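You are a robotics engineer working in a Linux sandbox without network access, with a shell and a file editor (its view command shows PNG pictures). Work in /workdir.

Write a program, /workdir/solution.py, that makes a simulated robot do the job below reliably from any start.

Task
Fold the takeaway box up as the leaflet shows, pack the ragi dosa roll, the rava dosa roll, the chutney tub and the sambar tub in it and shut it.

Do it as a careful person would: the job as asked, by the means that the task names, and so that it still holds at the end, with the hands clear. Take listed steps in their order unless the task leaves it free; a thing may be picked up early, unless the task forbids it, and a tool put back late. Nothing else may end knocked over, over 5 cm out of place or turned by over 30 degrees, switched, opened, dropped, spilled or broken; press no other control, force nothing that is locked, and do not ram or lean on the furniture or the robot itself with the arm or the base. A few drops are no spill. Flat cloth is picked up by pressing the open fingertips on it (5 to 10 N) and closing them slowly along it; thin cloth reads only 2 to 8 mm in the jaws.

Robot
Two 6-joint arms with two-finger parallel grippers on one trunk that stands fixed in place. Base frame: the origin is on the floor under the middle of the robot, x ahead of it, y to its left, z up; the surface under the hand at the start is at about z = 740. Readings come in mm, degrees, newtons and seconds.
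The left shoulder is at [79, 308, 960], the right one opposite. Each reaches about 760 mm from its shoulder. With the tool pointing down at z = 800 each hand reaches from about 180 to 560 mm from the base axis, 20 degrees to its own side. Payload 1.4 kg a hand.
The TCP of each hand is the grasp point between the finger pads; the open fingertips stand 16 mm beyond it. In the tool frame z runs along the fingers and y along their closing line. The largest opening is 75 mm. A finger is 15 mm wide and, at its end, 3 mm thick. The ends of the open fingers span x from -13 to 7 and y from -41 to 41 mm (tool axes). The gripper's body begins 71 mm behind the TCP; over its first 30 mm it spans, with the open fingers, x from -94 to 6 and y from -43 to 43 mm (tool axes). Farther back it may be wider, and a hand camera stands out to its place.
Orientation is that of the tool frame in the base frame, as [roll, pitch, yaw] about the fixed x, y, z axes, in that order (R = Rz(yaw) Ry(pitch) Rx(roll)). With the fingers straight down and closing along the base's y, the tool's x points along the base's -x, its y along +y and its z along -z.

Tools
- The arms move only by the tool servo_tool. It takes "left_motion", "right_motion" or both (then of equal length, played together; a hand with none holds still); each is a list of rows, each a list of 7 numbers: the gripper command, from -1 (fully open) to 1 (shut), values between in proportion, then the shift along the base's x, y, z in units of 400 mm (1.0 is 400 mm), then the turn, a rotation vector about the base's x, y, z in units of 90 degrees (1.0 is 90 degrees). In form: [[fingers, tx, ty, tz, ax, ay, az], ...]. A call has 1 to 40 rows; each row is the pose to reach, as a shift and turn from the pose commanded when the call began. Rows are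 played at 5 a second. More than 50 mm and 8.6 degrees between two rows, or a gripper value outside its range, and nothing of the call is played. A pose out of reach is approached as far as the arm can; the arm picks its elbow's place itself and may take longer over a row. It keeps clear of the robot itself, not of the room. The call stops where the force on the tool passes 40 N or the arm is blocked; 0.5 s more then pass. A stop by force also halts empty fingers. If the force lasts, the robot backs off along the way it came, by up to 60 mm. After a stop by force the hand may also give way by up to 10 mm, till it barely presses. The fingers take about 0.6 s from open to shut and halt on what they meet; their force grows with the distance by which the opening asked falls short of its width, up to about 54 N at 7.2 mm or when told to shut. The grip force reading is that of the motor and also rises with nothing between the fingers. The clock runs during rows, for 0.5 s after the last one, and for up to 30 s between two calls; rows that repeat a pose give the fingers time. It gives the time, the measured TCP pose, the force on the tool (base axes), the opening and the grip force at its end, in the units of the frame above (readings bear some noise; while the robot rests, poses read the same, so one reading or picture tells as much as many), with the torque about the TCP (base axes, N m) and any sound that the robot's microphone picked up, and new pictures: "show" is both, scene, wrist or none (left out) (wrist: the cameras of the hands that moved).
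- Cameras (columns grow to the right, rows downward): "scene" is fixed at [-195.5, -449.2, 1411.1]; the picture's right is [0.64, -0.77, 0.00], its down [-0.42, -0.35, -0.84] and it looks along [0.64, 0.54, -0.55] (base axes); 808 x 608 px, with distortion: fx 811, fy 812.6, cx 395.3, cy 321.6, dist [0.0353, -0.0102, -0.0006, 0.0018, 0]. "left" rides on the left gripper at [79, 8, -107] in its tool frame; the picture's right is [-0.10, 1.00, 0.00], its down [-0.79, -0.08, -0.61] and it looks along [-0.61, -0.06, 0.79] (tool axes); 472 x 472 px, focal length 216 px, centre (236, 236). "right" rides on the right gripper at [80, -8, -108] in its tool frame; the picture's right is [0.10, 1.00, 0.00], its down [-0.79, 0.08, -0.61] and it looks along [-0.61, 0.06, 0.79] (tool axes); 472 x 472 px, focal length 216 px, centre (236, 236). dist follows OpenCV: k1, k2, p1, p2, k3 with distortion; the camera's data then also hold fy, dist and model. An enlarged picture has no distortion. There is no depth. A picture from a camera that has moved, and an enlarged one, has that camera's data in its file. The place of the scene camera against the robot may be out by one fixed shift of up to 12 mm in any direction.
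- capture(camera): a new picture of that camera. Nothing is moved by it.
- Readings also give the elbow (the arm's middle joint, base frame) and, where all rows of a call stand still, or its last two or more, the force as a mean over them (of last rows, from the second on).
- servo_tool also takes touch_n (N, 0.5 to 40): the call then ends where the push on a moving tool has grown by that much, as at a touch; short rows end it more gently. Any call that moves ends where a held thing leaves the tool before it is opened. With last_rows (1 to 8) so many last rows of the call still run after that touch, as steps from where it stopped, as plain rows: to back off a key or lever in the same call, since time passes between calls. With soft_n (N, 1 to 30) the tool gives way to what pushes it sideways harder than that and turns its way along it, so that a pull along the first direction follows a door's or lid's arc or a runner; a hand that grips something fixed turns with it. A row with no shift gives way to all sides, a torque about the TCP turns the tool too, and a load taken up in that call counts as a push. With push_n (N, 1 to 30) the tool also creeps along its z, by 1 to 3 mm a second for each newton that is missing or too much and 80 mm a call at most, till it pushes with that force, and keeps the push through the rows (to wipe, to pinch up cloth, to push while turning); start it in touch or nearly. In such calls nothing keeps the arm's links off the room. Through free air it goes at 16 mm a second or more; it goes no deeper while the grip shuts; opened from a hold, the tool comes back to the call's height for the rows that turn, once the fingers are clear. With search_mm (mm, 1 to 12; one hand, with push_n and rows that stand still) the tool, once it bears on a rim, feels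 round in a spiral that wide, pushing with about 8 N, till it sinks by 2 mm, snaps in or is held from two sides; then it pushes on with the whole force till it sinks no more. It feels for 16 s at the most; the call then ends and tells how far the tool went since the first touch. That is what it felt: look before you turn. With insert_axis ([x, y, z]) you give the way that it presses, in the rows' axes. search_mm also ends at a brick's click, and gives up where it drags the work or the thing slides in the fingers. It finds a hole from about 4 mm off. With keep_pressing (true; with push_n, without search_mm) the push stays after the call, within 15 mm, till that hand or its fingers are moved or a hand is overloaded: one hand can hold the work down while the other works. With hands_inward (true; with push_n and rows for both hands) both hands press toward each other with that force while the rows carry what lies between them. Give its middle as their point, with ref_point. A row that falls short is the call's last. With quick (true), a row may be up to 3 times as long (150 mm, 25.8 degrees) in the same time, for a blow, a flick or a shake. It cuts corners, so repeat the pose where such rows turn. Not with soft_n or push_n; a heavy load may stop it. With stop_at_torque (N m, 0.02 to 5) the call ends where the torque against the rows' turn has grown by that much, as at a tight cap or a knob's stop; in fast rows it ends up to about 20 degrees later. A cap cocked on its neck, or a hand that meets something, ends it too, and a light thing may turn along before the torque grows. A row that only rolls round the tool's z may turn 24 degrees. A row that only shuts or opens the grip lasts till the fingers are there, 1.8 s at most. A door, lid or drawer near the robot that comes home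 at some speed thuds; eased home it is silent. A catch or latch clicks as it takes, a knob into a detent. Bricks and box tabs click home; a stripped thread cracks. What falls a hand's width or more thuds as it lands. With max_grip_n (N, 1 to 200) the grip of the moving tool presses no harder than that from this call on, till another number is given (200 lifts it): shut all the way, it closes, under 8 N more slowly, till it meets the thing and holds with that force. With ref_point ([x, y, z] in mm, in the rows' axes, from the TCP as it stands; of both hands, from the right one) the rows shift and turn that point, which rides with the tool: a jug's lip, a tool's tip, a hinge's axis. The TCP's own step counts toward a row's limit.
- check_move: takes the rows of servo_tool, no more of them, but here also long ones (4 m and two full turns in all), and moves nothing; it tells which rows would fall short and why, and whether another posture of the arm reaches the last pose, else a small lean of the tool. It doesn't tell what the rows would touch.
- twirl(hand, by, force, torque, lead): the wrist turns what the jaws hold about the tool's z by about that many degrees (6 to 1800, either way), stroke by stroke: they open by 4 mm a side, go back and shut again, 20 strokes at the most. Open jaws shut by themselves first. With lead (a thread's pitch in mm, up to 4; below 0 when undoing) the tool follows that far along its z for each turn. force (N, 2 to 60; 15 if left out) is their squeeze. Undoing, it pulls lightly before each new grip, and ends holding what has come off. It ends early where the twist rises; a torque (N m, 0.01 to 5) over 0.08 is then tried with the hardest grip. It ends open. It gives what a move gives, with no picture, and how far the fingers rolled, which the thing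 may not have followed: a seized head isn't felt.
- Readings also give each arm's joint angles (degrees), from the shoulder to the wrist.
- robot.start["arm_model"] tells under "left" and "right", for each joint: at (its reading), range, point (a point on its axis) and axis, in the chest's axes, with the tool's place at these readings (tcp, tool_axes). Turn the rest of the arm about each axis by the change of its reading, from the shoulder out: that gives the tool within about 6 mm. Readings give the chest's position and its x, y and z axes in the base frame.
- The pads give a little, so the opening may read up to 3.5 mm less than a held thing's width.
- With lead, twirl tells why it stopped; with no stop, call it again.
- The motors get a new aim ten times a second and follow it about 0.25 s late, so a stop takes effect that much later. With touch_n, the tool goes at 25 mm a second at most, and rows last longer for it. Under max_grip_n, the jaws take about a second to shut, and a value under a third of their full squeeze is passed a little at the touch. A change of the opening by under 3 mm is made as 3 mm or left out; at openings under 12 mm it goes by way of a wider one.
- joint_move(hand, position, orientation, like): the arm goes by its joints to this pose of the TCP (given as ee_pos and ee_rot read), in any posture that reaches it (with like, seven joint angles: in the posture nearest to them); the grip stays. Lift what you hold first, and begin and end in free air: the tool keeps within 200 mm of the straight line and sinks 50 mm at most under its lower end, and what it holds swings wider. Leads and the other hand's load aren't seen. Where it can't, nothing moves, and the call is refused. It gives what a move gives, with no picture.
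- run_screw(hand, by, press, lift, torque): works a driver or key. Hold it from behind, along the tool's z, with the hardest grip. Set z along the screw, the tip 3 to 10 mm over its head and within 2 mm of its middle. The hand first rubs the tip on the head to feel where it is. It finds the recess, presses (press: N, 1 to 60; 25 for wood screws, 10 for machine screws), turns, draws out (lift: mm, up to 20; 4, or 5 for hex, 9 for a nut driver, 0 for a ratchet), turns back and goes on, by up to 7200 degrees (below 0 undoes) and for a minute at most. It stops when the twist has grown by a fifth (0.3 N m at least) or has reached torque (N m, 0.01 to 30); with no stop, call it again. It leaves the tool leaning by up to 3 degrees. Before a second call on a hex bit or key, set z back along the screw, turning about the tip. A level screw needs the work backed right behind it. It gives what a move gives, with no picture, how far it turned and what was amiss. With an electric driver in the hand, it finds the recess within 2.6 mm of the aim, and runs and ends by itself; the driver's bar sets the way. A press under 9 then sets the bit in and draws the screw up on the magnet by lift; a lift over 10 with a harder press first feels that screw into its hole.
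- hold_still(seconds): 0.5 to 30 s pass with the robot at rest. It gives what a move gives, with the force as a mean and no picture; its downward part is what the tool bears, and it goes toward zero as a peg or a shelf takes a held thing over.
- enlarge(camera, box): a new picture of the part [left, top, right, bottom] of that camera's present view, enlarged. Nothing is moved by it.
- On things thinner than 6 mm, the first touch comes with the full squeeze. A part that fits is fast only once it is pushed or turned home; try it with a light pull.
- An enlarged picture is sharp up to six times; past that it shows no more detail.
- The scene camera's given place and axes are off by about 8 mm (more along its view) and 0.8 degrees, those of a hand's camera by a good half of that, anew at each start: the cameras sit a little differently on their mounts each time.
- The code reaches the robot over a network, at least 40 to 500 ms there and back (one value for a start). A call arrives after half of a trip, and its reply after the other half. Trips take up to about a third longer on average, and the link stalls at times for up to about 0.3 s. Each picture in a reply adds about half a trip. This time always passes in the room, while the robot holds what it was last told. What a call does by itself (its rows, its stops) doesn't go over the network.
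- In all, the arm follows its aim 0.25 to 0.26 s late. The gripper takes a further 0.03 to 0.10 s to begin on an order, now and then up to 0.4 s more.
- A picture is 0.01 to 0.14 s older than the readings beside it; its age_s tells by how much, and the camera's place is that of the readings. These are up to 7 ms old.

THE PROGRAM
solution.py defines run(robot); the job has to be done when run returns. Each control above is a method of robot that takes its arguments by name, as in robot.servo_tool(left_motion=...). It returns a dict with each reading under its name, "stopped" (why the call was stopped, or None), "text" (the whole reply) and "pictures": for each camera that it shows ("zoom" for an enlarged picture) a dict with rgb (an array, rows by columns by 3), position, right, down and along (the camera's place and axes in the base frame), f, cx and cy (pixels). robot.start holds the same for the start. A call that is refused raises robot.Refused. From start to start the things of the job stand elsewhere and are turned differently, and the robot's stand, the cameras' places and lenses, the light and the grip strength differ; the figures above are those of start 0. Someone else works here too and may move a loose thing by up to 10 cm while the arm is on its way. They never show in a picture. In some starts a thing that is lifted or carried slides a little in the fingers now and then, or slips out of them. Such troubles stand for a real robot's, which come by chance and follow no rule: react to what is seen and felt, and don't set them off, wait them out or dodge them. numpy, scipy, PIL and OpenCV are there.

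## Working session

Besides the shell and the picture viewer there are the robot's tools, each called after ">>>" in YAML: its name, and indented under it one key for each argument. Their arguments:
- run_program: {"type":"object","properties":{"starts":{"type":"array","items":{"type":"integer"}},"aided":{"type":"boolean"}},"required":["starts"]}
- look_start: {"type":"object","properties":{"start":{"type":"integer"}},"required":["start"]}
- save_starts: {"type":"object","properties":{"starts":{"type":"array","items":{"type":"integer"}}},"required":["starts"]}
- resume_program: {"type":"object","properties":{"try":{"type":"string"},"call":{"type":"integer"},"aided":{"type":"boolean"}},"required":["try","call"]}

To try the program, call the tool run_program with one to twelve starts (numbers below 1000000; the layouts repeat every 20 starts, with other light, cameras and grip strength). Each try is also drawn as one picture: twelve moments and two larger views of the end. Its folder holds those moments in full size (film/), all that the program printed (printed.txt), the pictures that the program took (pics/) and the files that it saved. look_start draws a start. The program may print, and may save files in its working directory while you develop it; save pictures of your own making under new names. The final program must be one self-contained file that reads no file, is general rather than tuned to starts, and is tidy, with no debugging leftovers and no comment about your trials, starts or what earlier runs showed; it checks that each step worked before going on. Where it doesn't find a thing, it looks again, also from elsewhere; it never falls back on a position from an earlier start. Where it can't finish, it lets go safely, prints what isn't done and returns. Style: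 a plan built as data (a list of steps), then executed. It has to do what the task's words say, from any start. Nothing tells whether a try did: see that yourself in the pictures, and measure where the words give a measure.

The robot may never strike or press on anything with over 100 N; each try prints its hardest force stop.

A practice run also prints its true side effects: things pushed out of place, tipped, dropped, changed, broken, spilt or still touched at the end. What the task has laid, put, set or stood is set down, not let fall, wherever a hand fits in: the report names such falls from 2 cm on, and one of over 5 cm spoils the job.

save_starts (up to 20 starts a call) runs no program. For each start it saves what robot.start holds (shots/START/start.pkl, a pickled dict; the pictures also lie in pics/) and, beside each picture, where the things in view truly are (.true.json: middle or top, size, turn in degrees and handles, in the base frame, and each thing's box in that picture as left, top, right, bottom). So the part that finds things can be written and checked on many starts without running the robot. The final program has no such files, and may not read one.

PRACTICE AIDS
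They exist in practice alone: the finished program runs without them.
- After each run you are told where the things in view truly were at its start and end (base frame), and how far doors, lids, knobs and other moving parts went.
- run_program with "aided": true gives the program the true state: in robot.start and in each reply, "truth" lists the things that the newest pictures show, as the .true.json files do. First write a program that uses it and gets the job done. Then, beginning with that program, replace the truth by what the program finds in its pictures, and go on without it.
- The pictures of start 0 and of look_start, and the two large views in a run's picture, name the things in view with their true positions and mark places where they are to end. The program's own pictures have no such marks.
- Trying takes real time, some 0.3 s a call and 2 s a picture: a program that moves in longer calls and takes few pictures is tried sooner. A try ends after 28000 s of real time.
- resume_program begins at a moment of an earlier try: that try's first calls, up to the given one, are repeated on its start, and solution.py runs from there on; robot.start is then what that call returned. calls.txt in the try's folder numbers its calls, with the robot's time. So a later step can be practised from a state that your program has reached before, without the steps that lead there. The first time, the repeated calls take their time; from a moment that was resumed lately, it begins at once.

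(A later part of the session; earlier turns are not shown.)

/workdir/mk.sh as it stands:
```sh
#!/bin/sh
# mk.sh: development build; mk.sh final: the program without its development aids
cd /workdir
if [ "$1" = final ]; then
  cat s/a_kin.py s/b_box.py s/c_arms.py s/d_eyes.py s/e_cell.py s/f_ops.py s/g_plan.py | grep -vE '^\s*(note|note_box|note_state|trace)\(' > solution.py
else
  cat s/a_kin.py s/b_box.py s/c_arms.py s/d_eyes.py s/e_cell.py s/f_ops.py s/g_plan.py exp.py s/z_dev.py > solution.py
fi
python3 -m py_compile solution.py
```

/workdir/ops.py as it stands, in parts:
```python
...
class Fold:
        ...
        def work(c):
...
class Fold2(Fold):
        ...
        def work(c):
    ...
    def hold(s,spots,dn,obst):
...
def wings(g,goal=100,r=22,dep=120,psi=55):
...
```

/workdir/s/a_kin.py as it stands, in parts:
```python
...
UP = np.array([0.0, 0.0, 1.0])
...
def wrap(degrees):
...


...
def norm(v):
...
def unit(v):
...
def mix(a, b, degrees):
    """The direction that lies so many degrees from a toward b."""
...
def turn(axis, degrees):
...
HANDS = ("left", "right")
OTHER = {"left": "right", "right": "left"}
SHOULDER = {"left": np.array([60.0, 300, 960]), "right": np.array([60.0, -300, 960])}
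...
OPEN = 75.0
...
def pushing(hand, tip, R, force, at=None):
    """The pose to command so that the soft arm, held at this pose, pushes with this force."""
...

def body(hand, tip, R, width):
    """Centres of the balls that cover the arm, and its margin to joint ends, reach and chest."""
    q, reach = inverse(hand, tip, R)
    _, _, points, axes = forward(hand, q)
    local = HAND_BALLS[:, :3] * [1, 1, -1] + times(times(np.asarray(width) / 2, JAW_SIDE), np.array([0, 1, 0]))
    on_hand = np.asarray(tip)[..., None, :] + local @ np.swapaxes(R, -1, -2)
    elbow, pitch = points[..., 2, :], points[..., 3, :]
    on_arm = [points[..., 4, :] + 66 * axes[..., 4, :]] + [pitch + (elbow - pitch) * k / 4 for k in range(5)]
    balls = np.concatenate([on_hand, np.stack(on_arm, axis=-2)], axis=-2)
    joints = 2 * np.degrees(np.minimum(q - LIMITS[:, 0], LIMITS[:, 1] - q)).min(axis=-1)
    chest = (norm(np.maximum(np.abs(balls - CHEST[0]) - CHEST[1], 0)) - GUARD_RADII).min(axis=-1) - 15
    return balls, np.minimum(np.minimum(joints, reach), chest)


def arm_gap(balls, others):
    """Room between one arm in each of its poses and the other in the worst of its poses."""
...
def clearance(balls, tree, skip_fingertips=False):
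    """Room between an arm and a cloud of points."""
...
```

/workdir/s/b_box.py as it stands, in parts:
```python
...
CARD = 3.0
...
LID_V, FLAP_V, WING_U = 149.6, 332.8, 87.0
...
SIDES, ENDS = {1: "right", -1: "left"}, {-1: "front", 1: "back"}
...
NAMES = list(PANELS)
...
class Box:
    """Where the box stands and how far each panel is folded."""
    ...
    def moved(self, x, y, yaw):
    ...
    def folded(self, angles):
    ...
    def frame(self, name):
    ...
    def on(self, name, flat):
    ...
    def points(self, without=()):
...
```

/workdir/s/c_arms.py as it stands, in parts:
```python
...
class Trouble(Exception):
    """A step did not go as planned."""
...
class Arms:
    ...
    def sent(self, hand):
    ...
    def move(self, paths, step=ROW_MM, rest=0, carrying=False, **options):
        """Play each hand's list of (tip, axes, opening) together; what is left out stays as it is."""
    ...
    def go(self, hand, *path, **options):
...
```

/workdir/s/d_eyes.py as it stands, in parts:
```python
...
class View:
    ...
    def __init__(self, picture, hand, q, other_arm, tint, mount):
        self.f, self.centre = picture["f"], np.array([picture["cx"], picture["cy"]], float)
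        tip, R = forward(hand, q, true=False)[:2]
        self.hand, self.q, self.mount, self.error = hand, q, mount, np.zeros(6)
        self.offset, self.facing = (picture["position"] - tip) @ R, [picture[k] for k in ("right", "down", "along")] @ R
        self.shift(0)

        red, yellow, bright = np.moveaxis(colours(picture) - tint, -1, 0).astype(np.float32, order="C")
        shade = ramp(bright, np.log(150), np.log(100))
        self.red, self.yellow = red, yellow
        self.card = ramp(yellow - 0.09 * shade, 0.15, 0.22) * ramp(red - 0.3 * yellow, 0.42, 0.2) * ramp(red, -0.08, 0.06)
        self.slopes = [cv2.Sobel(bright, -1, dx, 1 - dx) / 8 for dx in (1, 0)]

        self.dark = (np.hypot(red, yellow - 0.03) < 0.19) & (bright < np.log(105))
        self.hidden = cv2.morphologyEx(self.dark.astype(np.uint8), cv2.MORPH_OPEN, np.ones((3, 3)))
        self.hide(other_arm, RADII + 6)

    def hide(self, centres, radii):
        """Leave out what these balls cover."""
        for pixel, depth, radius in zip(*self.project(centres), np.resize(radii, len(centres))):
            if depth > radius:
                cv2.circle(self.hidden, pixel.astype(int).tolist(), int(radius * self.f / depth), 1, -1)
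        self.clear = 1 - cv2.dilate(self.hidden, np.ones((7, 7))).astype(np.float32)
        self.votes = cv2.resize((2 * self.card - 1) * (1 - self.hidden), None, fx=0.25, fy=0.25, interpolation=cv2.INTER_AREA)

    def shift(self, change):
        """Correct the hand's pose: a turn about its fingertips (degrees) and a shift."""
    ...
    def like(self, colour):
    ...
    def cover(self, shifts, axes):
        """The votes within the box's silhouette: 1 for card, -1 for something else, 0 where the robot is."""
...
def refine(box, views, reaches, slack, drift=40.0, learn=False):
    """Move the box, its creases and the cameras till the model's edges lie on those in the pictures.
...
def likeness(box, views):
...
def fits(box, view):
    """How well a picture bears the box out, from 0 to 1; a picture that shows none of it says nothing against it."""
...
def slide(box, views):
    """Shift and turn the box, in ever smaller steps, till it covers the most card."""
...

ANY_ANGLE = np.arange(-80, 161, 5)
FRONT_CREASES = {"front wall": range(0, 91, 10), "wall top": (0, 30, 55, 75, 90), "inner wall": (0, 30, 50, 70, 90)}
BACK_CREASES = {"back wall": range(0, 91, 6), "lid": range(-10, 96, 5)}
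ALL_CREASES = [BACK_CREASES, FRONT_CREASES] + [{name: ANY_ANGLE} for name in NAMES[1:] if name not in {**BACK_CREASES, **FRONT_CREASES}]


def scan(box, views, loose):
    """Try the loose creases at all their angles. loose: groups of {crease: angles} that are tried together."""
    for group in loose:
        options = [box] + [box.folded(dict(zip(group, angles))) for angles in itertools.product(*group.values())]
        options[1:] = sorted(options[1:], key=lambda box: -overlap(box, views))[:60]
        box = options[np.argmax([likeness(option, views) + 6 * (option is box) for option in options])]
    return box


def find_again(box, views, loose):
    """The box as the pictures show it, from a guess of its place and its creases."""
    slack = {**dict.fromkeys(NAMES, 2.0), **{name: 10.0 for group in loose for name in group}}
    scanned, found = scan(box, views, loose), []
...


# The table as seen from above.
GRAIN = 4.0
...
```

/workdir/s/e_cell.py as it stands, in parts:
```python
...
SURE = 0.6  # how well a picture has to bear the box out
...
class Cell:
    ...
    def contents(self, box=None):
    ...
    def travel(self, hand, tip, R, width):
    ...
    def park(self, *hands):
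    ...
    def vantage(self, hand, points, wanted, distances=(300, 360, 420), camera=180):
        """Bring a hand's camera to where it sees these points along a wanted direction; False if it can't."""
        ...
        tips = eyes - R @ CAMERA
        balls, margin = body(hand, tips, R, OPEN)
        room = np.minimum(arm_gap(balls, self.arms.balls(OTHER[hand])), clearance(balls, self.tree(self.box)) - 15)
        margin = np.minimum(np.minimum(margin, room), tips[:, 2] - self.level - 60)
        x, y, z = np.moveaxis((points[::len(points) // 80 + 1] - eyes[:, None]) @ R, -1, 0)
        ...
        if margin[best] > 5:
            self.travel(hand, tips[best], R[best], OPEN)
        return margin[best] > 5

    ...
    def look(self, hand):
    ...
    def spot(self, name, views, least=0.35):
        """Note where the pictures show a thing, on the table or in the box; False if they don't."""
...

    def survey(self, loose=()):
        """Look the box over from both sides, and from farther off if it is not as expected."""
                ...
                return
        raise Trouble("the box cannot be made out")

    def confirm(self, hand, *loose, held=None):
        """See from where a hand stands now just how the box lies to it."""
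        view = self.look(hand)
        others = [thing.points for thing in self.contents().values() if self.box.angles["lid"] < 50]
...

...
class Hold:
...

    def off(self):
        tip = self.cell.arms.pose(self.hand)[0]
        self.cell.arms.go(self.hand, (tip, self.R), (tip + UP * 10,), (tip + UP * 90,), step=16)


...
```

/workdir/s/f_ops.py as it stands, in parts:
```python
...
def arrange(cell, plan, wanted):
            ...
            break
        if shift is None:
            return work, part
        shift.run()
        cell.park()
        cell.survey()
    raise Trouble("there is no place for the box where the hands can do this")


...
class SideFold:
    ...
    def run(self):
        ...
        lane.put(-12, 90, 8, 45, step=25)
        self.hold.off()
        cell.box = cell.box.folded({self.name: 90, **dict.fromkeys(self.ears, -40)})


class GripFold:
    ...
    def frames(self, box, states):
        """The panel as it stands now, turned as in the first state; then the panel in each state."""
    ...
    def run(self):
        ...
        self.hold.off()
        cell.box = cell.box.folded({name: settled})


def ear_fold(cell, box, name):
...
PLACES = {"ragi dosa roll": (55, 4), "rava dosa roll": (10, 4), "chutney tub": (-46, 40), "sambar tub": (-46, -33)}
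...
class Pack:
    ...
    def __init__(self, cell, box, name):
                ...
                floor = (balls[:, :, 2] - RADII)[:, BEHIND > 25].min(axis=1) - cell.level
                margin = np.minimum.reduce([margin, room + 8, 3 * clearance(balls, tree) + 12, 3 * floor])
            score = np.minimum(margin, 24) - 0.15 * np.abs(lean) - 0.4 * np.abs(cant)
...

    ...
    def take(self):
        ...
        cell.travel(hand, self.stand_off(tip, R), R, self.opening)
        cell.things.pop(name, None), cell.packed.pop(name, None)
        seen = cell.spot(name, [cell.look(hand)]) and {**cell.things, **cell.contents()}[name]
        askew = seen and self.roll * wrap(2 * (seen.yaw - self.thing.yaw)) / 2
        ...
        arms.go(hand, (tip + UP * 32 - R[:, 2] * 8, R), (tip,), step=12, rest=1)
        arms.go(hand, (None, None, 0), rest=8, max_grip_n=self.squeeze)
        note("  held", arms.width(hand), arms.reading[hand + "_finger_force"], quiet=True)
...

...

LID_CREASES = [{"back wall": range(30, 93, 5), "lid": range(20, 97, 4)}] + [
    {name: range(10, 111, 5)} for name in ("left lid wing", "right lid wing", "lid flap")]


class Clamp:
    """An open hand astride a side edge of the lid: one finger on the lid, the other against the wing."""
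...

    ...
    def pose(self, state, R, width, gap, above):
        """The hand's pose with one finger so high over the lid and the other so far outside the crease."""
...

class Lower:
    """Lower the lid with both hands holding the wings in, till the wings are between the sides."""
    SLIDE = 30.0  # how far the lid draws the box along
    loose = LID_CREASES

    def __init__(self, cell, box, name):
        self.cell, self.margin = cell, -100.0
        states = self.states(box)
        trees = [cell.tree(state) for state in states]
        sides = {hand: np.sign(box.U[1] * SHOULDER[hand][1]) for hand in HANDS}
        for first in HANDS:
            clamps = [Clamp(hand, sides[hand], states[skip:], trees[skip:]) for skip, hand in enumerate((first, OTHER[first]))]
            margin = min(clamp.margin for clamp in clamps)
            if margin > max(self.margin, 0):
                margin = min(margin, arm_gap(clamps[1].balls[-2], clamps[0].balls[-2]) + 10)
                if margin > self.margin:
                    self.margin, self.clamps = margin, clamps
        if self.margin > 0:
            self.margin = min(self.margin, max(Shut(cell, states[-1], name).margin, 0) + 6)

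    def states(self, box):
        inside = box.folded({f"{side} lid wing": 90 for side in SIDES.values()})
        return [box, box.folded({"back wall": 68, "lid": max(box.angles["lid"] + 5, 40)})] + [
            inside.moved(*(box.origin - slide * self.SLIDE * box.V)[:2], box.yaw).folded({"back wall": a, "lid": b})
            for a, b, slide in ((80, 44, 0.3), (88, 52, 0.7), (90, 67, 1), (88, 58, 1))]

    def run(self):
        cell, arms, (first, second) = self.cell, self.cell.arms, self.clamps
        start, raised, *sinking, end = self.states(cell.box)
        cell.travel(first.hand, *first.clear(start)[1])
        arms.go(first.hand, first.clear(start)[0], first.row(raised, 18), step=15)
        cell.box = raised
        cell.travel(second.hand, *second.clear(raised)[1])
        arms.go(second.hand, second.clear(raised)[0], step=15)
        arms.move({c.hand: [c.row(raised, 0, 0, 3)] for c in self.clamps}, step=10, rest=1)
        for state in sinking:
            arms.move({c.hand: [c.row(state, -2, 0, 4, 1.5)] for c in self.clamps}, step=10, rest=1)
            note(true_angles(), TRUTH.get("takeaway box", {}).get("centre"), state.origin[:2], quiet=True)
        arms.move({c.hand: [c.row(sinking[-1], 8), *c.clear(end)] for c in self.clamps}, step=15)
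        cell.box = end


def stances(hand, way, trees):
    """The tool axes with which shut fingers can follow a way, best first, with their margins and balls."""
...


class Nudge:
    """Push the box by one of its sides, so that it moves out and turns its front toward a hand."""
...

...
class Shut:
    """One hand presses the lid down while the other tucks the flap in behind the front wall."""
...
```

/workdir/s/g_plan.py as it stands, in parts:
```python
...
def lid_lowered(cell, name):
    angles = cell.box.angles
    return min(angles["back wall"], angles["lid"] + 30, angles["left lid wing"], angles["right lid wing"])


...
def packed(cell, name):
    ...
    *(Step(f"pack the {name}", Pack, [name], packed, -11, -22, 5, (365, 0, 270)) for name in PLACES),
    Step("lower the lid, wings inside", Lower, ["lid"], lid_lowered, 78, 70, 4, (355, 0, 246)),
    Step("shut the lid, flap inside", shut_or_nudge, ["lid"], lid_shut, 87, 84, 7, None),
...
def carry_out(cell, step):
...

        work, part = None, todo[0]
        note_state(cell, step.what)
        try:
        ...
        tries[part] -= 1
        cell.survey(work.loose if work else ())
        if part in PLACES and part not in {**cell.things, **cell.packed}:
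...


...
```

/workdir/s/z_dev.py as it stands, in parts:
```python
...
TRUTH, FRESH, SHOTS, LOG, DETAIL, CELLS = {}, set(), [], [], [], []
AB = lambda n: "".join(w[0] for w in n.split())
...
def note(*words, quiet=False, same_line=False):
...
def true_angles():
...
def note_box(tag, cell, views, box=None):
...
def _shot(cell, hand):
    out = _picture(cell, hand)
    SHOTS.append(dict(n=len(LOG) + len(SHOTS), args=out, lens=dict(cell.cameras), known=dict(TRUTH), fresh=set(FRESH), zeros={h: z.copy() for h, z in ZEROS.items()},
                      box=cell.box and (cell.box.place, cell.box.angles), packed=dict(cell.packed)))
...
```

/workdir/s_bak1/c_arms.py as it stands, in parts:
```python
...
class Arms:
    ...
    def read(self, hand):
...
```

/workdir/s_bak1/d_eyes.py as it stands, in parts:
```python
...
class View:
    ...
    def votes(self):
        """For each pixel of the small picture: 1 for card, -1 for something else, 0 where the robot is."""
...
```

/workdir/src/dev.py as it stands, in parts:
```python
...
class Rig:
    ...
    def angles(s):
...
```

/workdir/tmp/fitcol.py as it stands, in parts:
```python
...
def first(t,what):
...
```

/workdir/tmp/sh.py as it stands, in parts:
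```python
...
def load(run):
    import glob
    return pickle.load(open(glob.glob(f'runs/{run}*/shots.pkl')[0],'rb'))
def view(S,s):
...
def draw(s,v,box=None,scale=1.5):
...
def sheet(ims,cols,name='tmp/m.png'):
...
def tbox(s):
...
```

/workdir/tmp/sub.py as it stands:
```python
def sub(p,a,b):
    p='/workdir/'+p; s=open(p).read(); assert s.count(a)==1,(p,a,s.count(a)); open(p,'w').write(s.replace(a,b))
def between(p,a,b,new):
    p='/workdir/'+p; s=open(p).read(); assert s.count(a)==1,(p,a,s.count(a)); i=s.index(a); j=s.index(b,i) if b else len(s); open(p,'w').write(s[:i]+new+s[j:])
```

```bash
cd /workdir && awk -F'[][ ]' '$2>=604 && $2<=682' runs/071_start5/detail.txt | grep spot | cut -c1-100; python3 - <<'E'
import pickle,numpy as np
np.set_printoptions(precision=1,suppress=True,linewidth=200)
L=pickle.load(open('/workdir/runs/071_start5/log.pkl','rb'))
for rows,r in L:
    if 1420<r['t']<1436 or 1607<r['t']<1745:
        T={t['name']:t for t in r.get('truth',[])}
        print(round(r['t']),*[(h,len(w),w[-1][0].round(),np.array(r[h+'_ee_pos']).round()) for h,w in rows.items()],r['stopped'],T.get('sambar tub',{}).get('centre'))
E
python3 tmp/sh.py 071 641 666 0.8
```

```text
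[604 t=1506] spot ragi [356.5 -59.4  78.5] 0.58
[604 t=1506] spot rava [ 555.6 -551.2  120. ] 0.44
[604 t=1506] spot chut [325. 348.   0.] 0.49
[604 t=1506] spot samb [630.6 227.5   0. ] 0.77
[606 t=1511] spot rava [ 560.5 -556.   105.5] 0.86
[623 t=1559] spot ragi [356.4 -59.5  78.5] 0.59
[623 t=1559] spot rava [367.6 -11.   78.5] 0.73
[623 t=1559] spot chut [325.5 346.5   0. ] 0.53
[623 t=1559] spot samb [630.3 226.8   0. ] 0.77
[625 t=1566] spot chut [320.7 352.7   0. ] 0.82
[641 t=1607] spot ragi [356.7 -56.9  81.5] 0.55
[641 t=1607] spot rava [367.7 -11.1  78.5] 0.72
[641 t=1607] spot chut [417.8  35.9   0. ] 0.84
[641 t=1607] spot samb [632.1 227.3   0. ] 0.39
[643 t=1613] spot samb [676.7 238.6   0. ] 0.8
[652 t=1636] spot ragi [356.  -57.1  81.5] 0.56
[652 t=1636] spot rava [367.7 -11.   78.5] 0.72
[652 t=1636] spot chut [417.5  36.    0. ] 0.84
[652 t=1636] spot samb [722.9 237.7   0. ] 0.47
[654 t=1670] spot samb [721.3 244.    0. ] 0.73
[661 t=1689] spot ragi [356.  -56.5  81.5] 0.54
[661 t=1689] spot rava [367.5 -10.7  78.5] 0.72
[661 t=1689] spot chut [417.8  36.    0. ] 0.84
[661 t=1689] spot samb [722.6 237.6   0. ] 0.49
[663 t=1723] spot samb [721.4 244.8   0. ] 0.66
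[680 t=1767] spot ragi [355.5 -55.   81.5] 0.56
[680 t=1767] spot rava [367.  -10.4  78.5] 0.7
[680 t=1767] spot chut [416.1  36.9   0. ] 0.85
[680 t=1767] spot samb [354.2  50.    0. ] 0.79
1420 ('right', 22, array([549., -74., 941.]), array([533., -72., 948.])) None [636.0, 238.0, 754.0]
1421 ('right', 1, array([549., -74., 941.]), array([533., -72., 948.])) None [636.0, 238.0, 754.0]
1424 ('right', 8, array([500., -65., 975.]), array([491., -60., 989.])) None [636.0, 238.0, 754.0]
1426 ('right', 4, array([500., -65., 975.]), array([490., -60., 988.])) None [636.0, 238.0, 754.0]
1428 ('right', 3, array([ 456.,  -80., 1004.]), array([ 447.,  -74., 1018.])) None [636.0, 238.0, 754.0]
1430 ('left', 9, array([326.,  60., 835.]), array([330.,  56., 821.])) None [636.0, 238.0, 754.0]
1432 ('left', 4, array([326.,  60., 804.]), array([330.,  56., 821.])) None [636.0, 238.0, 754.0]
1434 ('left', 5, array([326., 113., 857.]), array([329., 109., 875.])) None [636.0, 238.0, 754.0]
1613 ('left', 11, array([620., 229., 804.]), array([618., 234., 823.])) None [644.0, 239.0, 754.0]
1616 ('left', 4, array([618., 231., 806.]), array([616., 236., 824.])) None [727.0, 250.0, 754.0]
1618 ('left', 5, array([587., 236., 874.]), array([587., 241., 890.])) None [727.0, 250.0, 754.0]
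1620 ('left', 10, array([290., 400., 900.]), array([295., 405., 918.])) None [727.0, 250.0, 754.0]
1624 ('left', 11, array([396., 118., 983.]), array([399., 130., 995.])) None [727.0, 250.0, 754.0]
1628 ('left', 11, array([290., 400., 900.]), array([296., 403., 916.])) None [727.0, 250.0, 754.0]
1632 ('right', 15, array([ 376., -158., 1031.]), array([ 382., -165., 1049.])) None [727.0, 250.0, 754.0]
1636 ('right', 15, array([ 290., -400.,  900.]), array([ 301., -398.,  914.])) None [727.0, 250.0, 754.0]
1670 ('left', 12, array([664., 246., 801.]), array([661., 256., 818.])) None [727.0, 250.0, 754.0]
1674 ('left', 12, array([290., 400., 900.]), array([295., 403., 915.])) None [727.0, 250.0, 754.0]
1677 ('left', 11, array([396., 118., 983.]), array([399., 131., 996.])) None [727.0, 250.0, 754.0]
1681 ('left', 11, array([290., 400., 900.]), array([296., 403., 916.])) None [727.0, 250.0, 754.0]
1685 ('right', 15, array([ 376., -159., 1031.]), array([ 383., -167., 1048.])) None [727.0, 250.0, 754.0]
1689 ('right', 15, array([ 290., -400.,  900.]), array([ 301., -396.,  915.])) None [727.0, 250.0, 754.0]
1723 ('left', 13, array([708., 252., 799.]), array([703., 264., 813.])) None [727.0, 250.0, 754.0]
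1726 ('left', 7, array([727., 242., 748.]), array([721., 253., 763.])) None [727.0, 250.0, 754.0]
1730 ('left', 9, array([727., 242., 748.]), array([720., 253., 761.])) None [727.0, 250.0, 754.0]
1732 ('left', 4, array([727., 242., 788.]), array([721., 254., 801.])) None [728.0, 250.0, 795.0]
1738 ('left', 22, array([350.,  52., 825.]), array([345.,  46., 840.])) None [357.0, 57.0, 834.0]
1740 ('left', 1, array([350.,  52., 822.]), array([344.,  46., 836.])) None [356.0, 56.0, 830.0]
1742 ('left', 4, array([347.,  51., 764.]), array([341.,  45., 779.])) None [353.0, 56.0, 774.0]
1744 ('left', 4, array([347.,  51., 752.]), array([346.,  44., 772.])) None [359.0, 55.0, 767.0]
```

View /workdir/tmp/m.png

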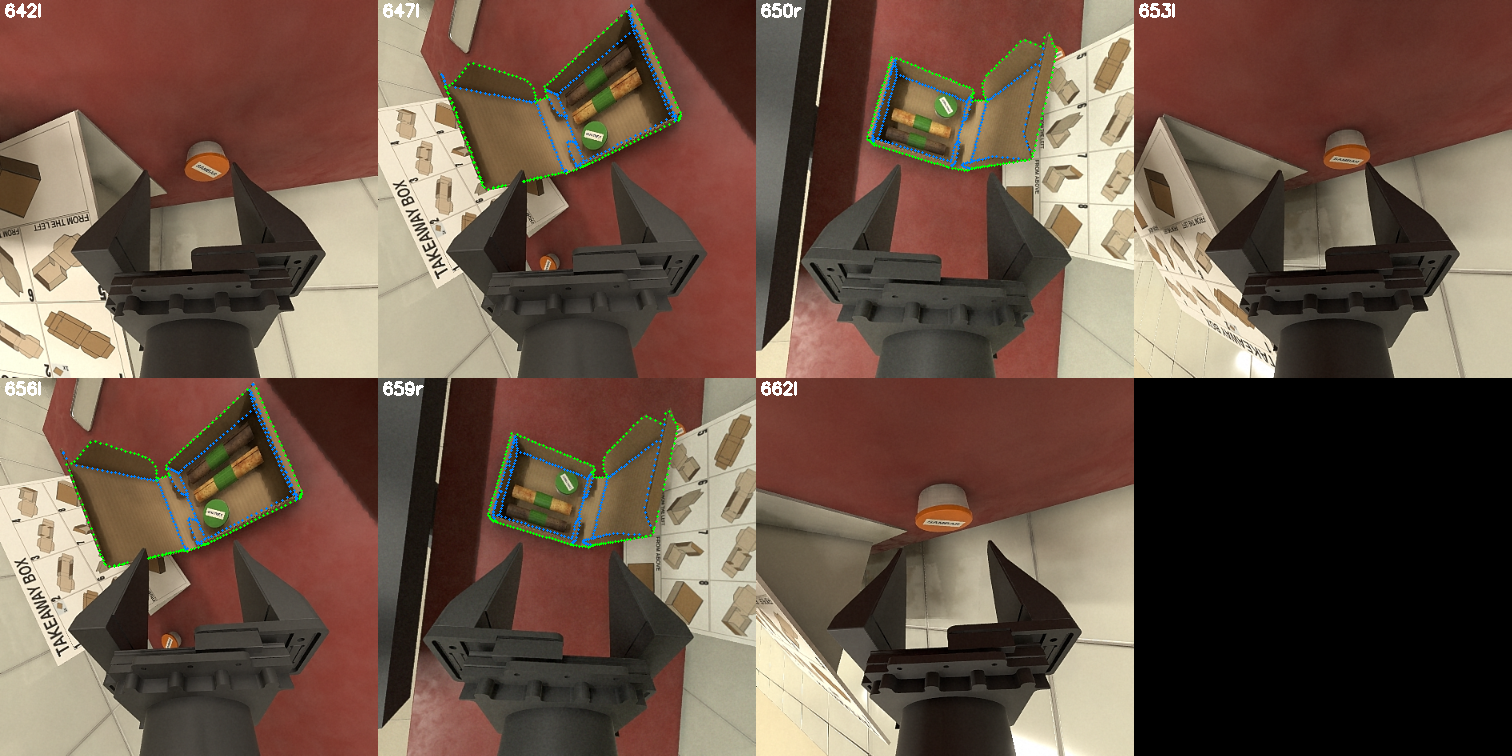

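```bash
cd /workdir && python3 tmp/sh.py 071 689 732 0.8
```

```text
(no output)
```

View /workdir/tmp/m.png

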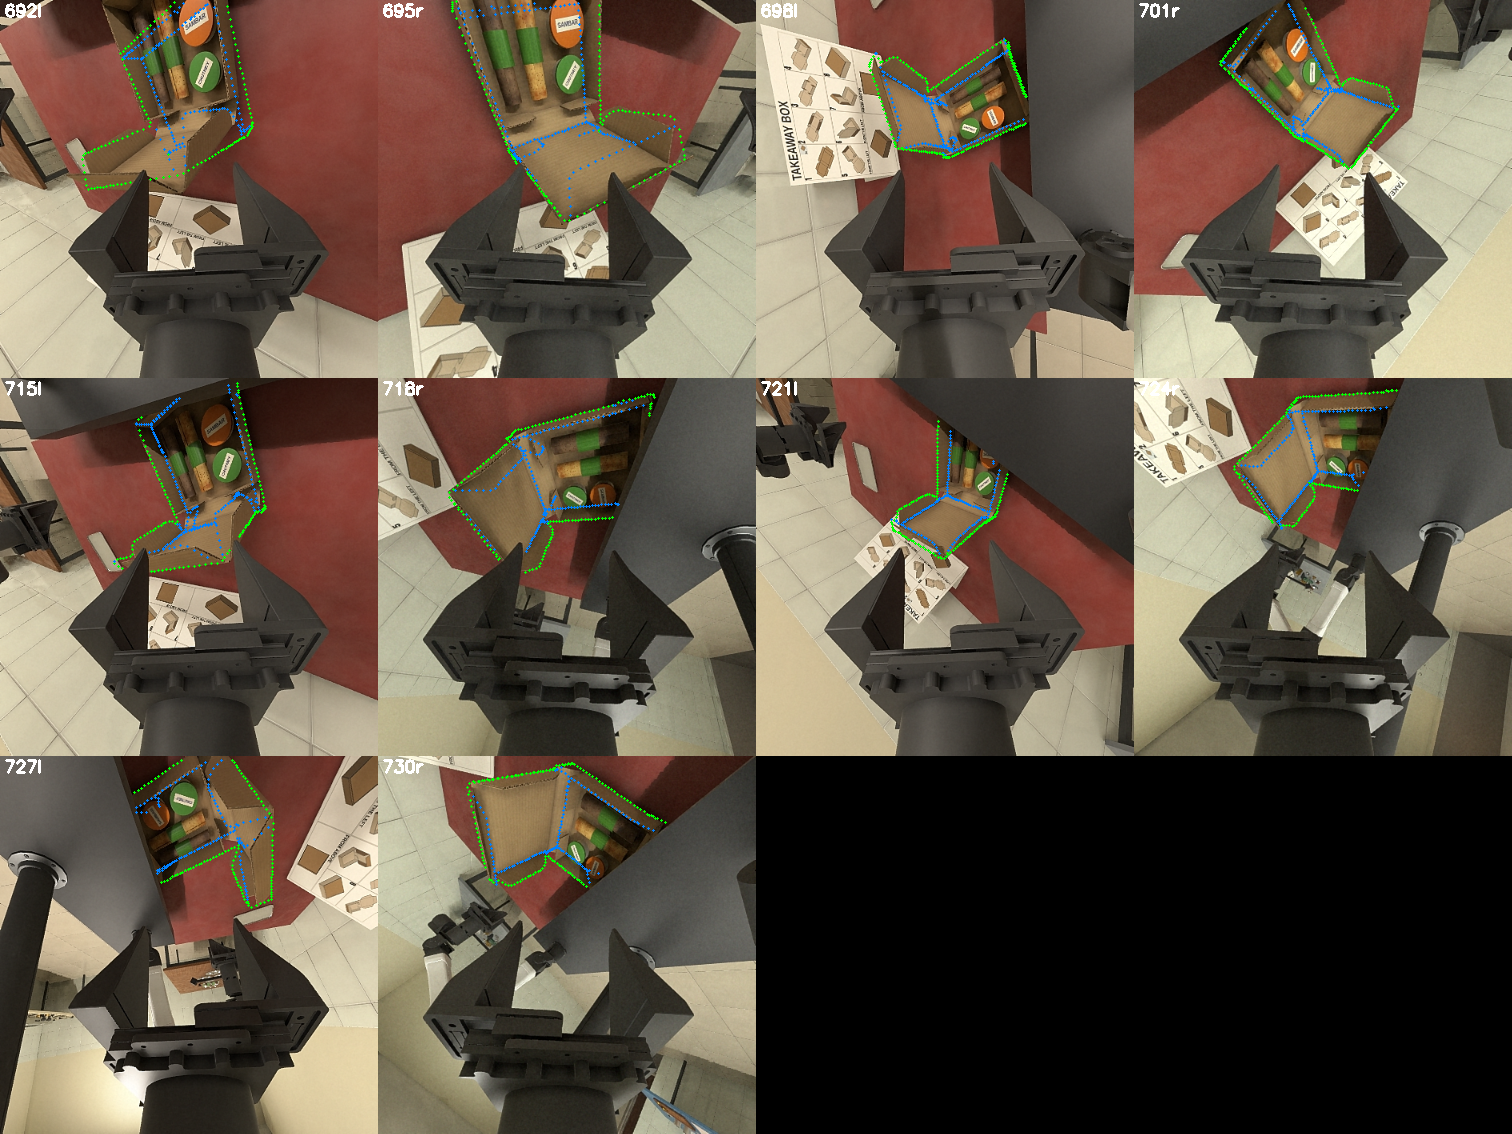

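```bash
cd /workdir && cp -r s s_bak2 && python3 - <<'E'
import sys; sys.path.insert(0,'tmp')
from sub import *
# ---- Lower by squeezing the wings
s=open('s/f_ops.py').read()
i=s.index('def stances('); j=s.index('class Nudge:')
stances=s[i:j]; s=s[:i]+s[j:]
i=s.index('class Clamp:'); j=s.index('class Nudge:')
new=stances+'''class Lower:
    """Squeeze the wings in with a fingertip on each, and lower the lid by them till they are between the sides."""
    SINKING = [(58, 41), (72, 44), (82, 48), (88, 54), (90, 61), (90, 68)]
    SLIDE = 12.0  # how far the lid draws the box along
    loose = LID_CREASES

    def __init__(self, cell, box, name):
        self.cell, self.R, self.margin, swept = cell, {}, 100.0, []
        self.sides = {hand: int(np.sign(box.U[1] * SHOULDER[hand][1])) or 1 for hand in HANDS}
        states = self.states(box)
        states = [states[i] for i in (0, 0, 2, -1, -1)]
        trees = [cell.tree(state) for state in states]
        for hand, s in self.sides.items():
            way = [self.on_wing(state, s) + gap * s * box.U for state, gap in zip(states, (35, 3, 3, 3, 30))]
            R, margin, balls = stances(hand, way, trees)
            margin = np.minimum(margin, 100 * (R[..., 2] @ (-s * box.U) - 0.35))
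            best = np.argmax(np.minimum(margin, 22) - 6 * np.abs(R[..., 0] @ box.U))
            self.R[hand], self.margin = R[best], min(self.margin, margin[best])
            swept.append(balls[best])
        self.margin = min(self.margin, *(arm_gap(left, right) + 10 for left, right in zip(*swept)))
        if self.margin > 0:
            self.margin = min(self.margin, max(Shut(cell, states[-1].folded({"lid": 60}), name).margin, 0) + 6)

    def states(self, box):
        inside = box.folded({f"{side} lid wing": 100 for side in SIDES.values()})
        return [box, inside] + [inside.moved(*(box.origin - k * self.SLIDE * box.V)[:2], box.yaw).folded({"back wall": a, "lid": b})
                                for k, (a, b) in zip(np.linspace(0, 1, len(self.SINKING)), self.SINKING)]

    @staticmethod
    def on_wing(state, s):
        return state.on(f"{SIDES[s]} lid wing", (s * (WING_U + 27), LID_V + 130)) + s * state.U * CARD / 2

    def rows(self, state, gap=0, squeeze=0, closing=0):
        """Both hands' rows, with their fingertips so far outside the wings."""
        rows = {}
        for hand, s in self.sides.items():
            inward, R, point = -s * state.U, self.R[hand], self.on_wing(state, s)
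            force = squeeze * inward + closing * state.frame("lid")[1][:, 2]
            rows[hand] = [(*pushing(hand, point - gap * inward - corner(R, inward), R, force), 0)]
        return rows

    def run(self):
        cell, arms = self.cell, self.cell.arms
        for hand, (row,) in self.rows(cell.box, 35).items():
            cell.travel(hand, *row)
        cell.confirm(hand)
        start, inside, *sinking = self.states(cell.box)
        arms.move(self.rows(start, 3), step=15)
        arms.move(self.rows(inside, 0, 5), step=6, rest=1)
        note("in", true_angles(), TRUTH.get("takeaway box", {}).get("centre"), *[arms.force(h, arms.pose(h)[0]) for h in HANDS], quiet=True)
        for state in sinking:
            arms.move(self.rows(state, 0, 5, 1.5), step=10)
            note("down", true_angles(), TRUTH.get("takeaway box", {}).get("centre"), *[arms.force(h, arms.pose(h)[0]) for h in HANDS], quiet=True)
            if min(arms.pose(hand)[0][2] - arms.sent(hand)[0][2] for hand in HANDS) > 5:
                break
        arms.move(self.rows(state, 8), step=10)
        arms.move(self.rows(state, 35), step=20)
        cell.box = state.folded({"back wall": 87, "lid": 58, "left lid wing": 89, "right lid wing": 89})


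'''
open('s/f_ops.py','w').write(s[:i]+new+s[j:])
sub('s/a_kin.py','''def body(hand''','''def corner(R, way):
    """From the tip of the shut fingers to their corner that lies foremost in a direction."""
    return R @ [10 * np.tanh(8 * R[:, 0] @ way) - 3, 3 * np.tanh(8 * R[:, 1] @ way), 0]


def body(hand''')
sub('s/g_plan.py','''    return min(angles["back wall"], angles["lid"] + 30, angles["left lid wing"], angles["right lid wing"])''',
'''    return min(angles["back wall"] + 8, angles["lid"] + 36, angles["left lid wing"], angles["right lid wing"])''')
sub('s/g_plan.py','''lid_lowered, 78, 70, 4, (355, 0, 246))''','''lid_lowered, 83, 80, 4, (375, 0, 262))''')

# ---- the worker leaves before the holder
sub('s/e_cell.py','''    def off(self):
        tip = self''','''    def off(self):
        self.cell.park(OTHER[self.hand])
        tip = self''')
sub('s/f_ops.py','''        self.hold.off()
        cell.box = cell.box.folded({self.name: 90, **dict.fromkeys(self.ears, -40)})
''','''        cell.box = cell.box.folded({self.name: 90, **dict.fromkeys(self.ears, -40)})
        self.hold.off()
''')
sub('s/f_ops.py','''        self.hold.off()
        cell.box = cell.box.folded({name: settled})
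''','''        cell.box = cell.box.folded({name: settled})
        self.hold.off()
''')
sub('s/f_ops.py','''        self.hold.off()
        cell.box = cell.box.folded({"front wall": 90, "wall top": 90, "inner wall": 90,
                                    "left front ear": 90, "right front ear": 90})
''','''        cell.box = cell.box.folded(dict.fromkeys([*FRONT_CREASES, "left front ear", "right front ear"], 90))
        self.hold.off()
''')
# ---- no survey after carrying
sub('s/f_ops.py','''        if shift is None:
            return work, part
        shift.run()
        cell.park()
        cell.survey()
''','''        if shift:
            shift.run()
            cell.park()
        if not (shift and flat):
            return work, part
        cell.survey()
''')
# ---- survey
between('s/e_cell.py','    def survey(self','    def confirm(','''    def survey(self, loose=(), former=None):
        """Look the box over from both sides, and from farther off if it is not as expected.

        former: the box before the last piece of work, which may have come to nothing.
        """
        guesses, views = [self.box] + ([former.moved(*self.box.place)] if former else []), []
        for distances, lean in (((300, 360, 420), 30), ((440,), 12), ((400,), 45)):
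            for hand in HANDS:
                toward = unit((self.box.origin - SHOULDER[hand]) * [0.4, 1, 0])
                if self.vantage(hand, np.vstack([box.points() for box in guesses]), mix(-UP, toward, lean), distances):
                    views.append(self.look(hand))
                self.park(hand)
            self.box = find_again(guesses, views, loose)
            note_box("survey", self, views)
            support = [fits(self.box, view) for view in views] or [0]
            if min(support) > 0.75:
                break
            locked = min(guesses[0].angles[name] for name in FRONT_CREASES) > 75
            guesses, loose = guesses + [self.box], [*loose, *(LID_CREASES if locked else ALL_CREASES)]
        if np.mean(support) < SURE + 0.05:
            self.box = guesses[0]
            raise Trouble("the box cannot be made out")

''')
sub('s/e_cell.py','''            self.box = find_again(guesses, views, loose)
''','''            self.box = find_again(guesses, views, loose)
''')
sub('s/e_cell.py','''            raise Trouble("the box cannot be made out")
''','''            raise Trouble("the box cannot be made out")
        for name in PLACES:
            if self.box.angles["back wall"] > 25 and self.box.angles["lid"] < 50:
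                self.spot(name, views, 0.52)
''')
sub('s/e_cell.py','''clearance(balls, self.tree(self.box)) - 15)''','''clearance(balls, tree) - 15)''')
sub('s/e_cell.py','''        balls, margin = body(hand, tips, R, OPEN)
        room =''','''        balls, margin = body(hand, tips, R, OPEN)
        tree = cKDTree(np.vstack([self.tree(self.box).data, points]))
        room =''')
sub('s/e_cell.py','''            self.travel(hand, tips[best], R[best], OPEN)
''','''            self.arms.travel(hand, tips[best], R[best], OPEN, tree, self.level)
''')
between('s/d_eyes.py','def find_again(','# The table as seen','''def find_again(guesses, views, loose):
    """The box as the pictures show it, from guesses of its place and its creases, the likeliest first."""
    slack = {**dict.fromkeys(NAMES, 2.0), **{name: 10.0 for group in loose for name in group}}
    found = []
    for guess, sliding in [(guesses[0], False)] + [(guess, True) for guess in guesses]:
        for view in views:
            view.shift(-view.error)
        box = scan(slide(guess, views) if sliding else guess, views, loose)
        box = scan(refine(slide(box, views) if sliding else box, views, (14, 10, 7, 5), slack), views, loose)
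        box = refine(box, views, (8, 5, 4, 3), slack)
        found.append((likeness(box, views), box))
        if all(fits(box, view) > 0.8 for view in views):
            break
    return refine(max(found, key=lambda pair: pair[0])[1], views, (4, 3, 3), slack)


''')
sub('s/d_eyes.py','''cv2.resize((2 * self.card - 1) * (1 - self.hidden), None,''','''cv2.resize(self.verdict * (1 - self.hidden), None,''')
sub('s/d_eyes.py','''        self.slopes =''','''        self.verdict = (2 * self.card - 1) * (1 - np.maximum(self.like("green"), self.like("orange")))
        self.slopes =''')
s=open('s/f_ops.py').read(); i=s.index('LID_CREASES = ['); j=s.index('def stances(')
open('s/f_ops.py','w').write(s[:i].rstrip('\n')+'\n\n'+s[j:])
between('s/d_eyes.py','ALL_CREASES = ','\n\ndef scan','''LID_CREASES = [{"back wall": range(30, 93, 5), "lid": range(20, 97, 4)}] + [
    {name: range(10, 111, 5)} for name in ("left lid wing", "right lid wing", "lid flap")]
ALL_CREASES = [BACK_CREASES, FRONT_CREASES] + [
    {name: range(-80, 161, 5)} for name in NAMES[1:] if name not in {**BACK_CREASES, **FRONT_CREASES}]
''')
sub('s/d_eyes.py','ANY_ANGLE = np.arange(-80, 161, 5)\n','')
sub('s/g_plan.py','''        work, part = None, todo[0]
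''','''        work, part, former = None, todo[0], cell.box
''')
sub('s/g_plan.py','cell.survey(work.loose if work else ())','cell.survey(work.loose if work else (), former)')

# ---- Pack: look twice
between('s/f_ops.py','        cell.things.pop(name, None), cell.packed.pop(name, None)\n        seen =','        arms.go(hand, (None, None, 0), rest=8','''        seen = self.thing
        for height in (32, 0):
            before = seen
            cell.things.pop(name, None), cell.packed.pop(name, None)
            seen = cell.spot(name, [cell.look(hand)]) and {**cell.things, **cell.contents()}[name]
            askew = seen and self.roll * wrap(2 * (seen.yaw - before.yaw)) / 2
            if not seen or norm(seen.foot - before.foot) > 10 + height / 2 or abs(askew) > 12:
                raise Trouble(f"the {name} is not where it was")
            tip, R = seen.foot + turn(UP, askew) @ (tip - before.foot), turn(UP, askew) @ R
            arms.go(hand, (tip + height * (UP - R[:, 2] / 4), R), step=12, rest=1)
''')
sub('s/f_ops.py','''                margin = np.minimum.reduce([margin, room + 8, 3 * clearance(balls, tree) + 12, 3 * floor])''','''                margin = np.minimum.reduce([margin, room + 12, 3 * clearance(balls, tree) + 12, 3 * floor])''')
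# ---- dev: keep no pixels
sub('s/z_dev.py','args=out,','args=({k: v for k, v in out[0].items() if k != "rgb"}, *out[1:]),')
sub('tmp/sh.py','''    return pickle.load(open(glob.glob(f'runs/{run}*/shots.pkl')[0],'rb'))''','''    f=glob.glob(f'runs/{run}*/shots.pkl' if '_' not in run else f'runs/{run}/shots.pkl')[0]; S=pickle.load(open(f,'rb'))
    files=sorted(glob.glob(f[:-9]+'pics/*_left.png')+glob.glob(f[:-9]+'pics/*_right.png'),key=lambda p:int(os.path.basename(p).split('_')[0]))[-len(S):]
    class Lazy(dict):
        def __missing__(d,k): return cv2.imread(d['file'])[...,::-1]
    for s,p in zip(S,files):
        if 'rgb' not in s['args'][0]: s['args']=(Lazy(s['args'][0],file=p),*s['args'][1:])
    return S''')
E
./mk.sh; cat > tmp/v8.py <<'E'
import sys; sys.path.insert(0,'/workdir/tmp')
from sh import *
S=load('071')
def st(n): return next(s for s in S if s['n']==n)
def rep(b,vs,s,t0):
    t=tbox(s); print(' ',(b.place-t.place+[0,0,180])%[1e4,1e4,360]-[0,0,180] if 0 else np.r_[b.place[:2]-t.place[:2],wrap(b.yaw-t.yaw)],[round(float(fits(b,v)),2) for v in vs],' '.join(f"{AB(n)}={a:.0f}({t.angles[n]:.0f})" for n,a in b.angles.items() if abs(a-t.angles[n])>4),round(time.time()-t0,1))
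former=Box(*st(678)['fit'][0],740,st(678)['fit'][1]) if 'fit' in st(678) else None
for ns in ((692,695),(692,695,698,701),(715,718),(715,718,721,724)):
    vs=[view(S,st(n)) for n in ns]
    g=Box(*st(692)['box'][0],740,st(692)['box'][1])
    if ns[0]>710: g=g.moved(250,-25,288)
    t0=time.time(); b=find_again([g,former.moved(*g.place)],vs,LID_CREASES); rep(b,vs,st(ns[-1]),t0)
E
python3 tmp/v8.py
```

```text
  [-10.1  -8.3  -3.5] [0.68, 0.75] rs=94(89) 2.5
  [-7.9 -8.  -1.9] [0.66, 0.74, 0.78, 0.84] lf=63(57) 4.8
  [-7.5 -5.3 -0.1] [0.61, 0.78]  2.4
  [-7.2 -6.2 -0.1] [0.61, 0.78, 0.72, 0.88]  4.5
```

```bash
cd /workdir && cat >> tmp/v8.py <<'E'
ims=[]
for ns in ((692,695,698,701),(715,718),(675,678)):
    vs=[view(S,st(n)) for n in ns]
    g=tbox(st(ns[-1])); b=refine(g,vs,(14,10,7,5,4,3),dict.fromkeys(NAMES,2.))
    for n,v in zip(ns,vs):
        votes,(sup,ol)=v.cover(*b.frames()),v.support(*b.frames())
        print(n,round(votes.sum()/np.abs(votes).sum(),2),len(votes),round(sup[ol].mean(),2),ol.sum())
        im=draw(st(n),v,b,0.8); m=cv2.resize(((v.verdict*(1-v.hidden)+1)*127).astype(np.uint8),im.shape[:2]); ims+=[im,np.dstack([m]*3)]
sheet(ims,4)
E
python3 tmp/v8.py | tail -8
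```

```text
692 0.65 2106 0.64 131
695 0.75 2767 0.76 132
698 0.78 1169 0.82 163
701 0.83 1471 0.84 189
715 0.59 1807 0.82 120
718 0.77 2033 0.8 142
675 0.85 2304 0.77 197
678 0.85 1634 0.9 176
```

View /workdir/tmp/m.png

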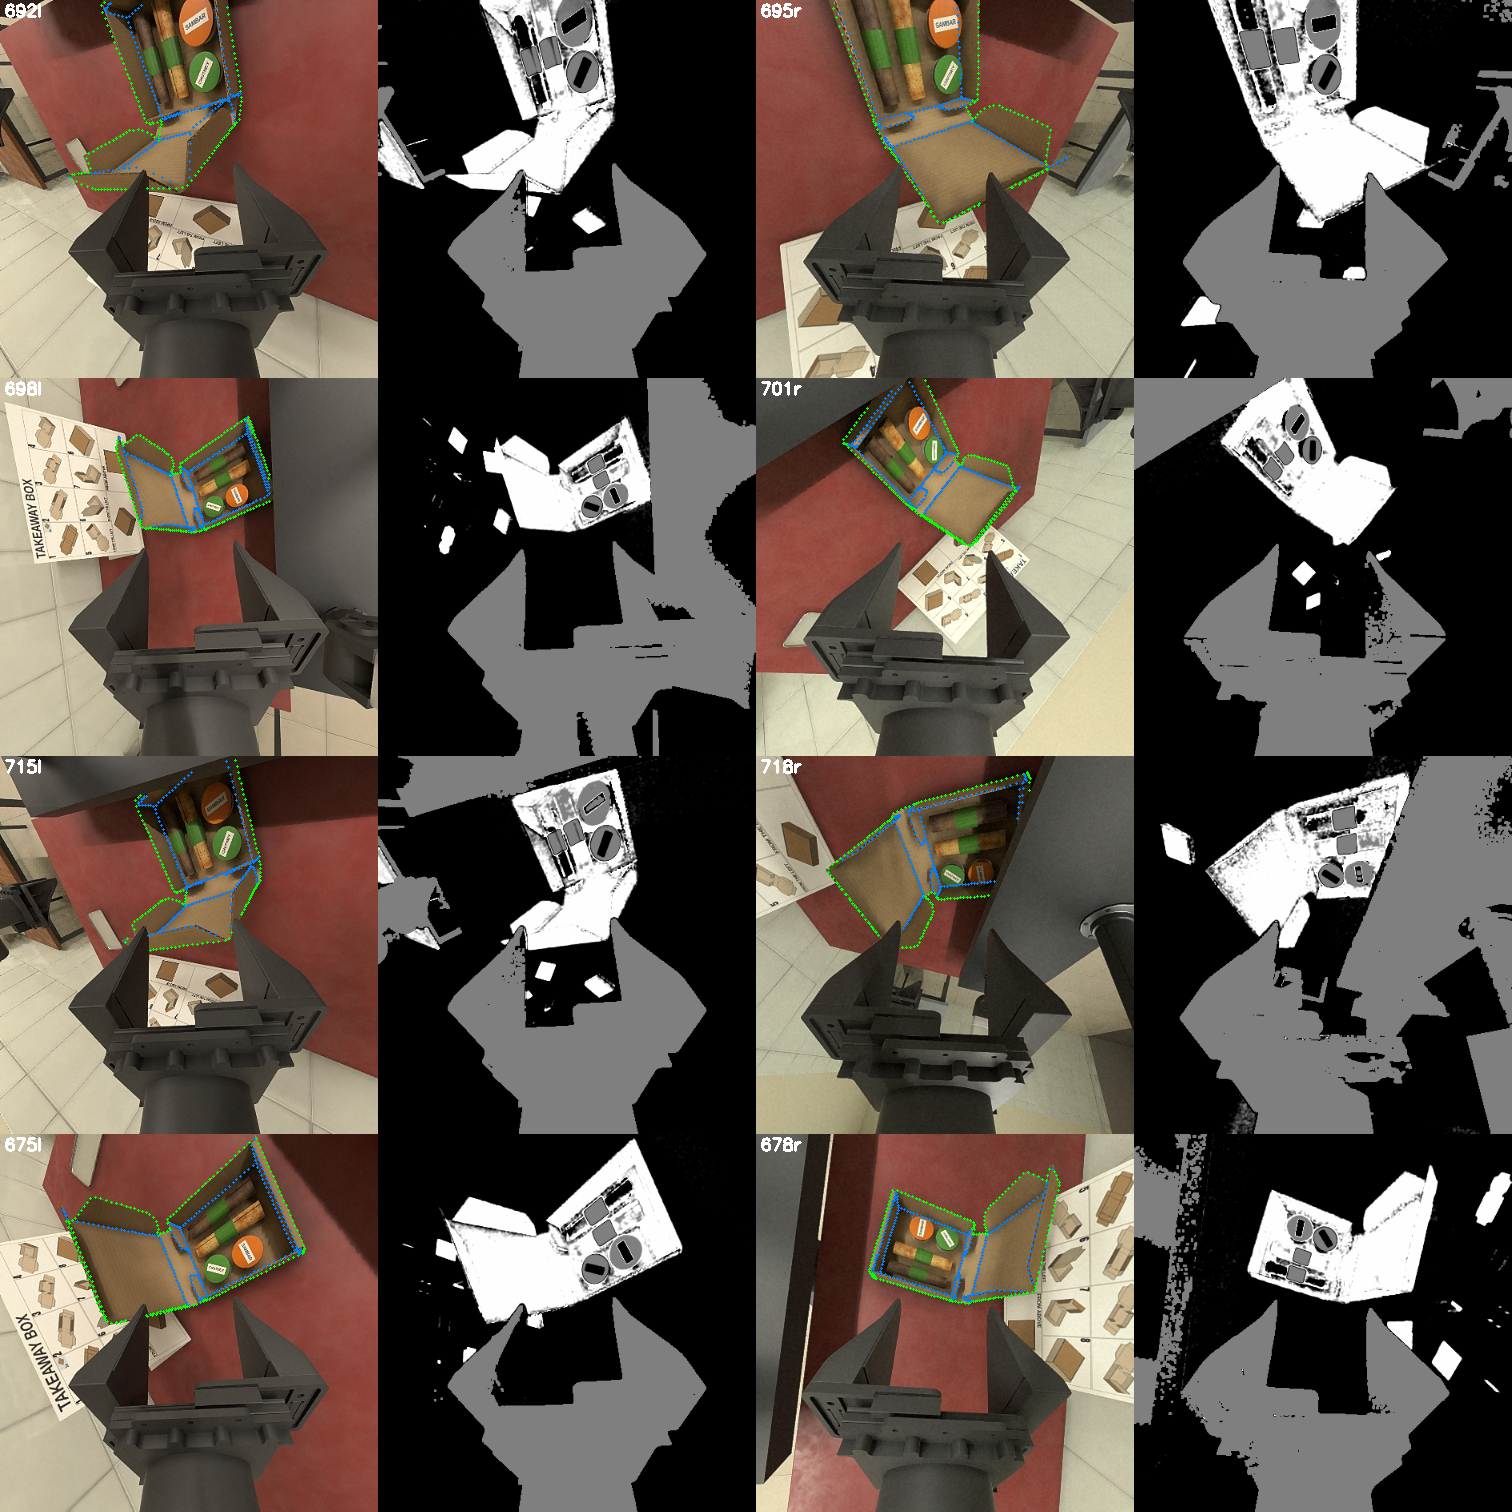

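```bash
cd /workdir && python3 - <<'E'
import sys; sys.path.insert(0,'tmp')
from sub import *
sub('s/d_eyes.py','''        self.verdict = (2 * self.card - 1) * (1 - np.maximum(self.like("green"), self.like("orange")))
''','''        boxed = cv2.morphologyEx(self.card + self.like("green") + self.like("orange"), cv2.MORPH_CLOSE, np.ones((27, 27)))
        self.verdict = self.card - (1 - self.card) * np.maximum(boxed < 0.5, self.like("table"))
''')
E
./mk.sh; python3 tmp/v8.py; (/usr/bin/time -v python3 tmp/fake.py 5 2>&1 | grep -E "==|Maximum res|calls|Error|File|line" )
```

```text
  [-10.1  -8.3  -3.5] [0.8, 0.75] rs=94(89) 2.5
  [-7.9 -8.  -1.9] [0.69, 0.79, 0.84, 0.86] lf=63(57) 5.0
  [-7.6 -5.3 -0.1] [0.81, 0.82]  2.6
  [-7.2 -6.2 -0.1] [0.81, 0.82, 0.77, 0.88]  4.8
692 0.9 2106 0.64 131
695 0.95 2767 0.76 132
698 0.92 1169 0.82 163
701 0.95 1471 0.84 189
715 0.8 1807 0.82 120
718 0.91 2033 0.8 142
675 0.96 2304 0.77 197
678 0.95 1634 0.9 176
bash: line 232: /usr/bin/time: No such file or directory
```

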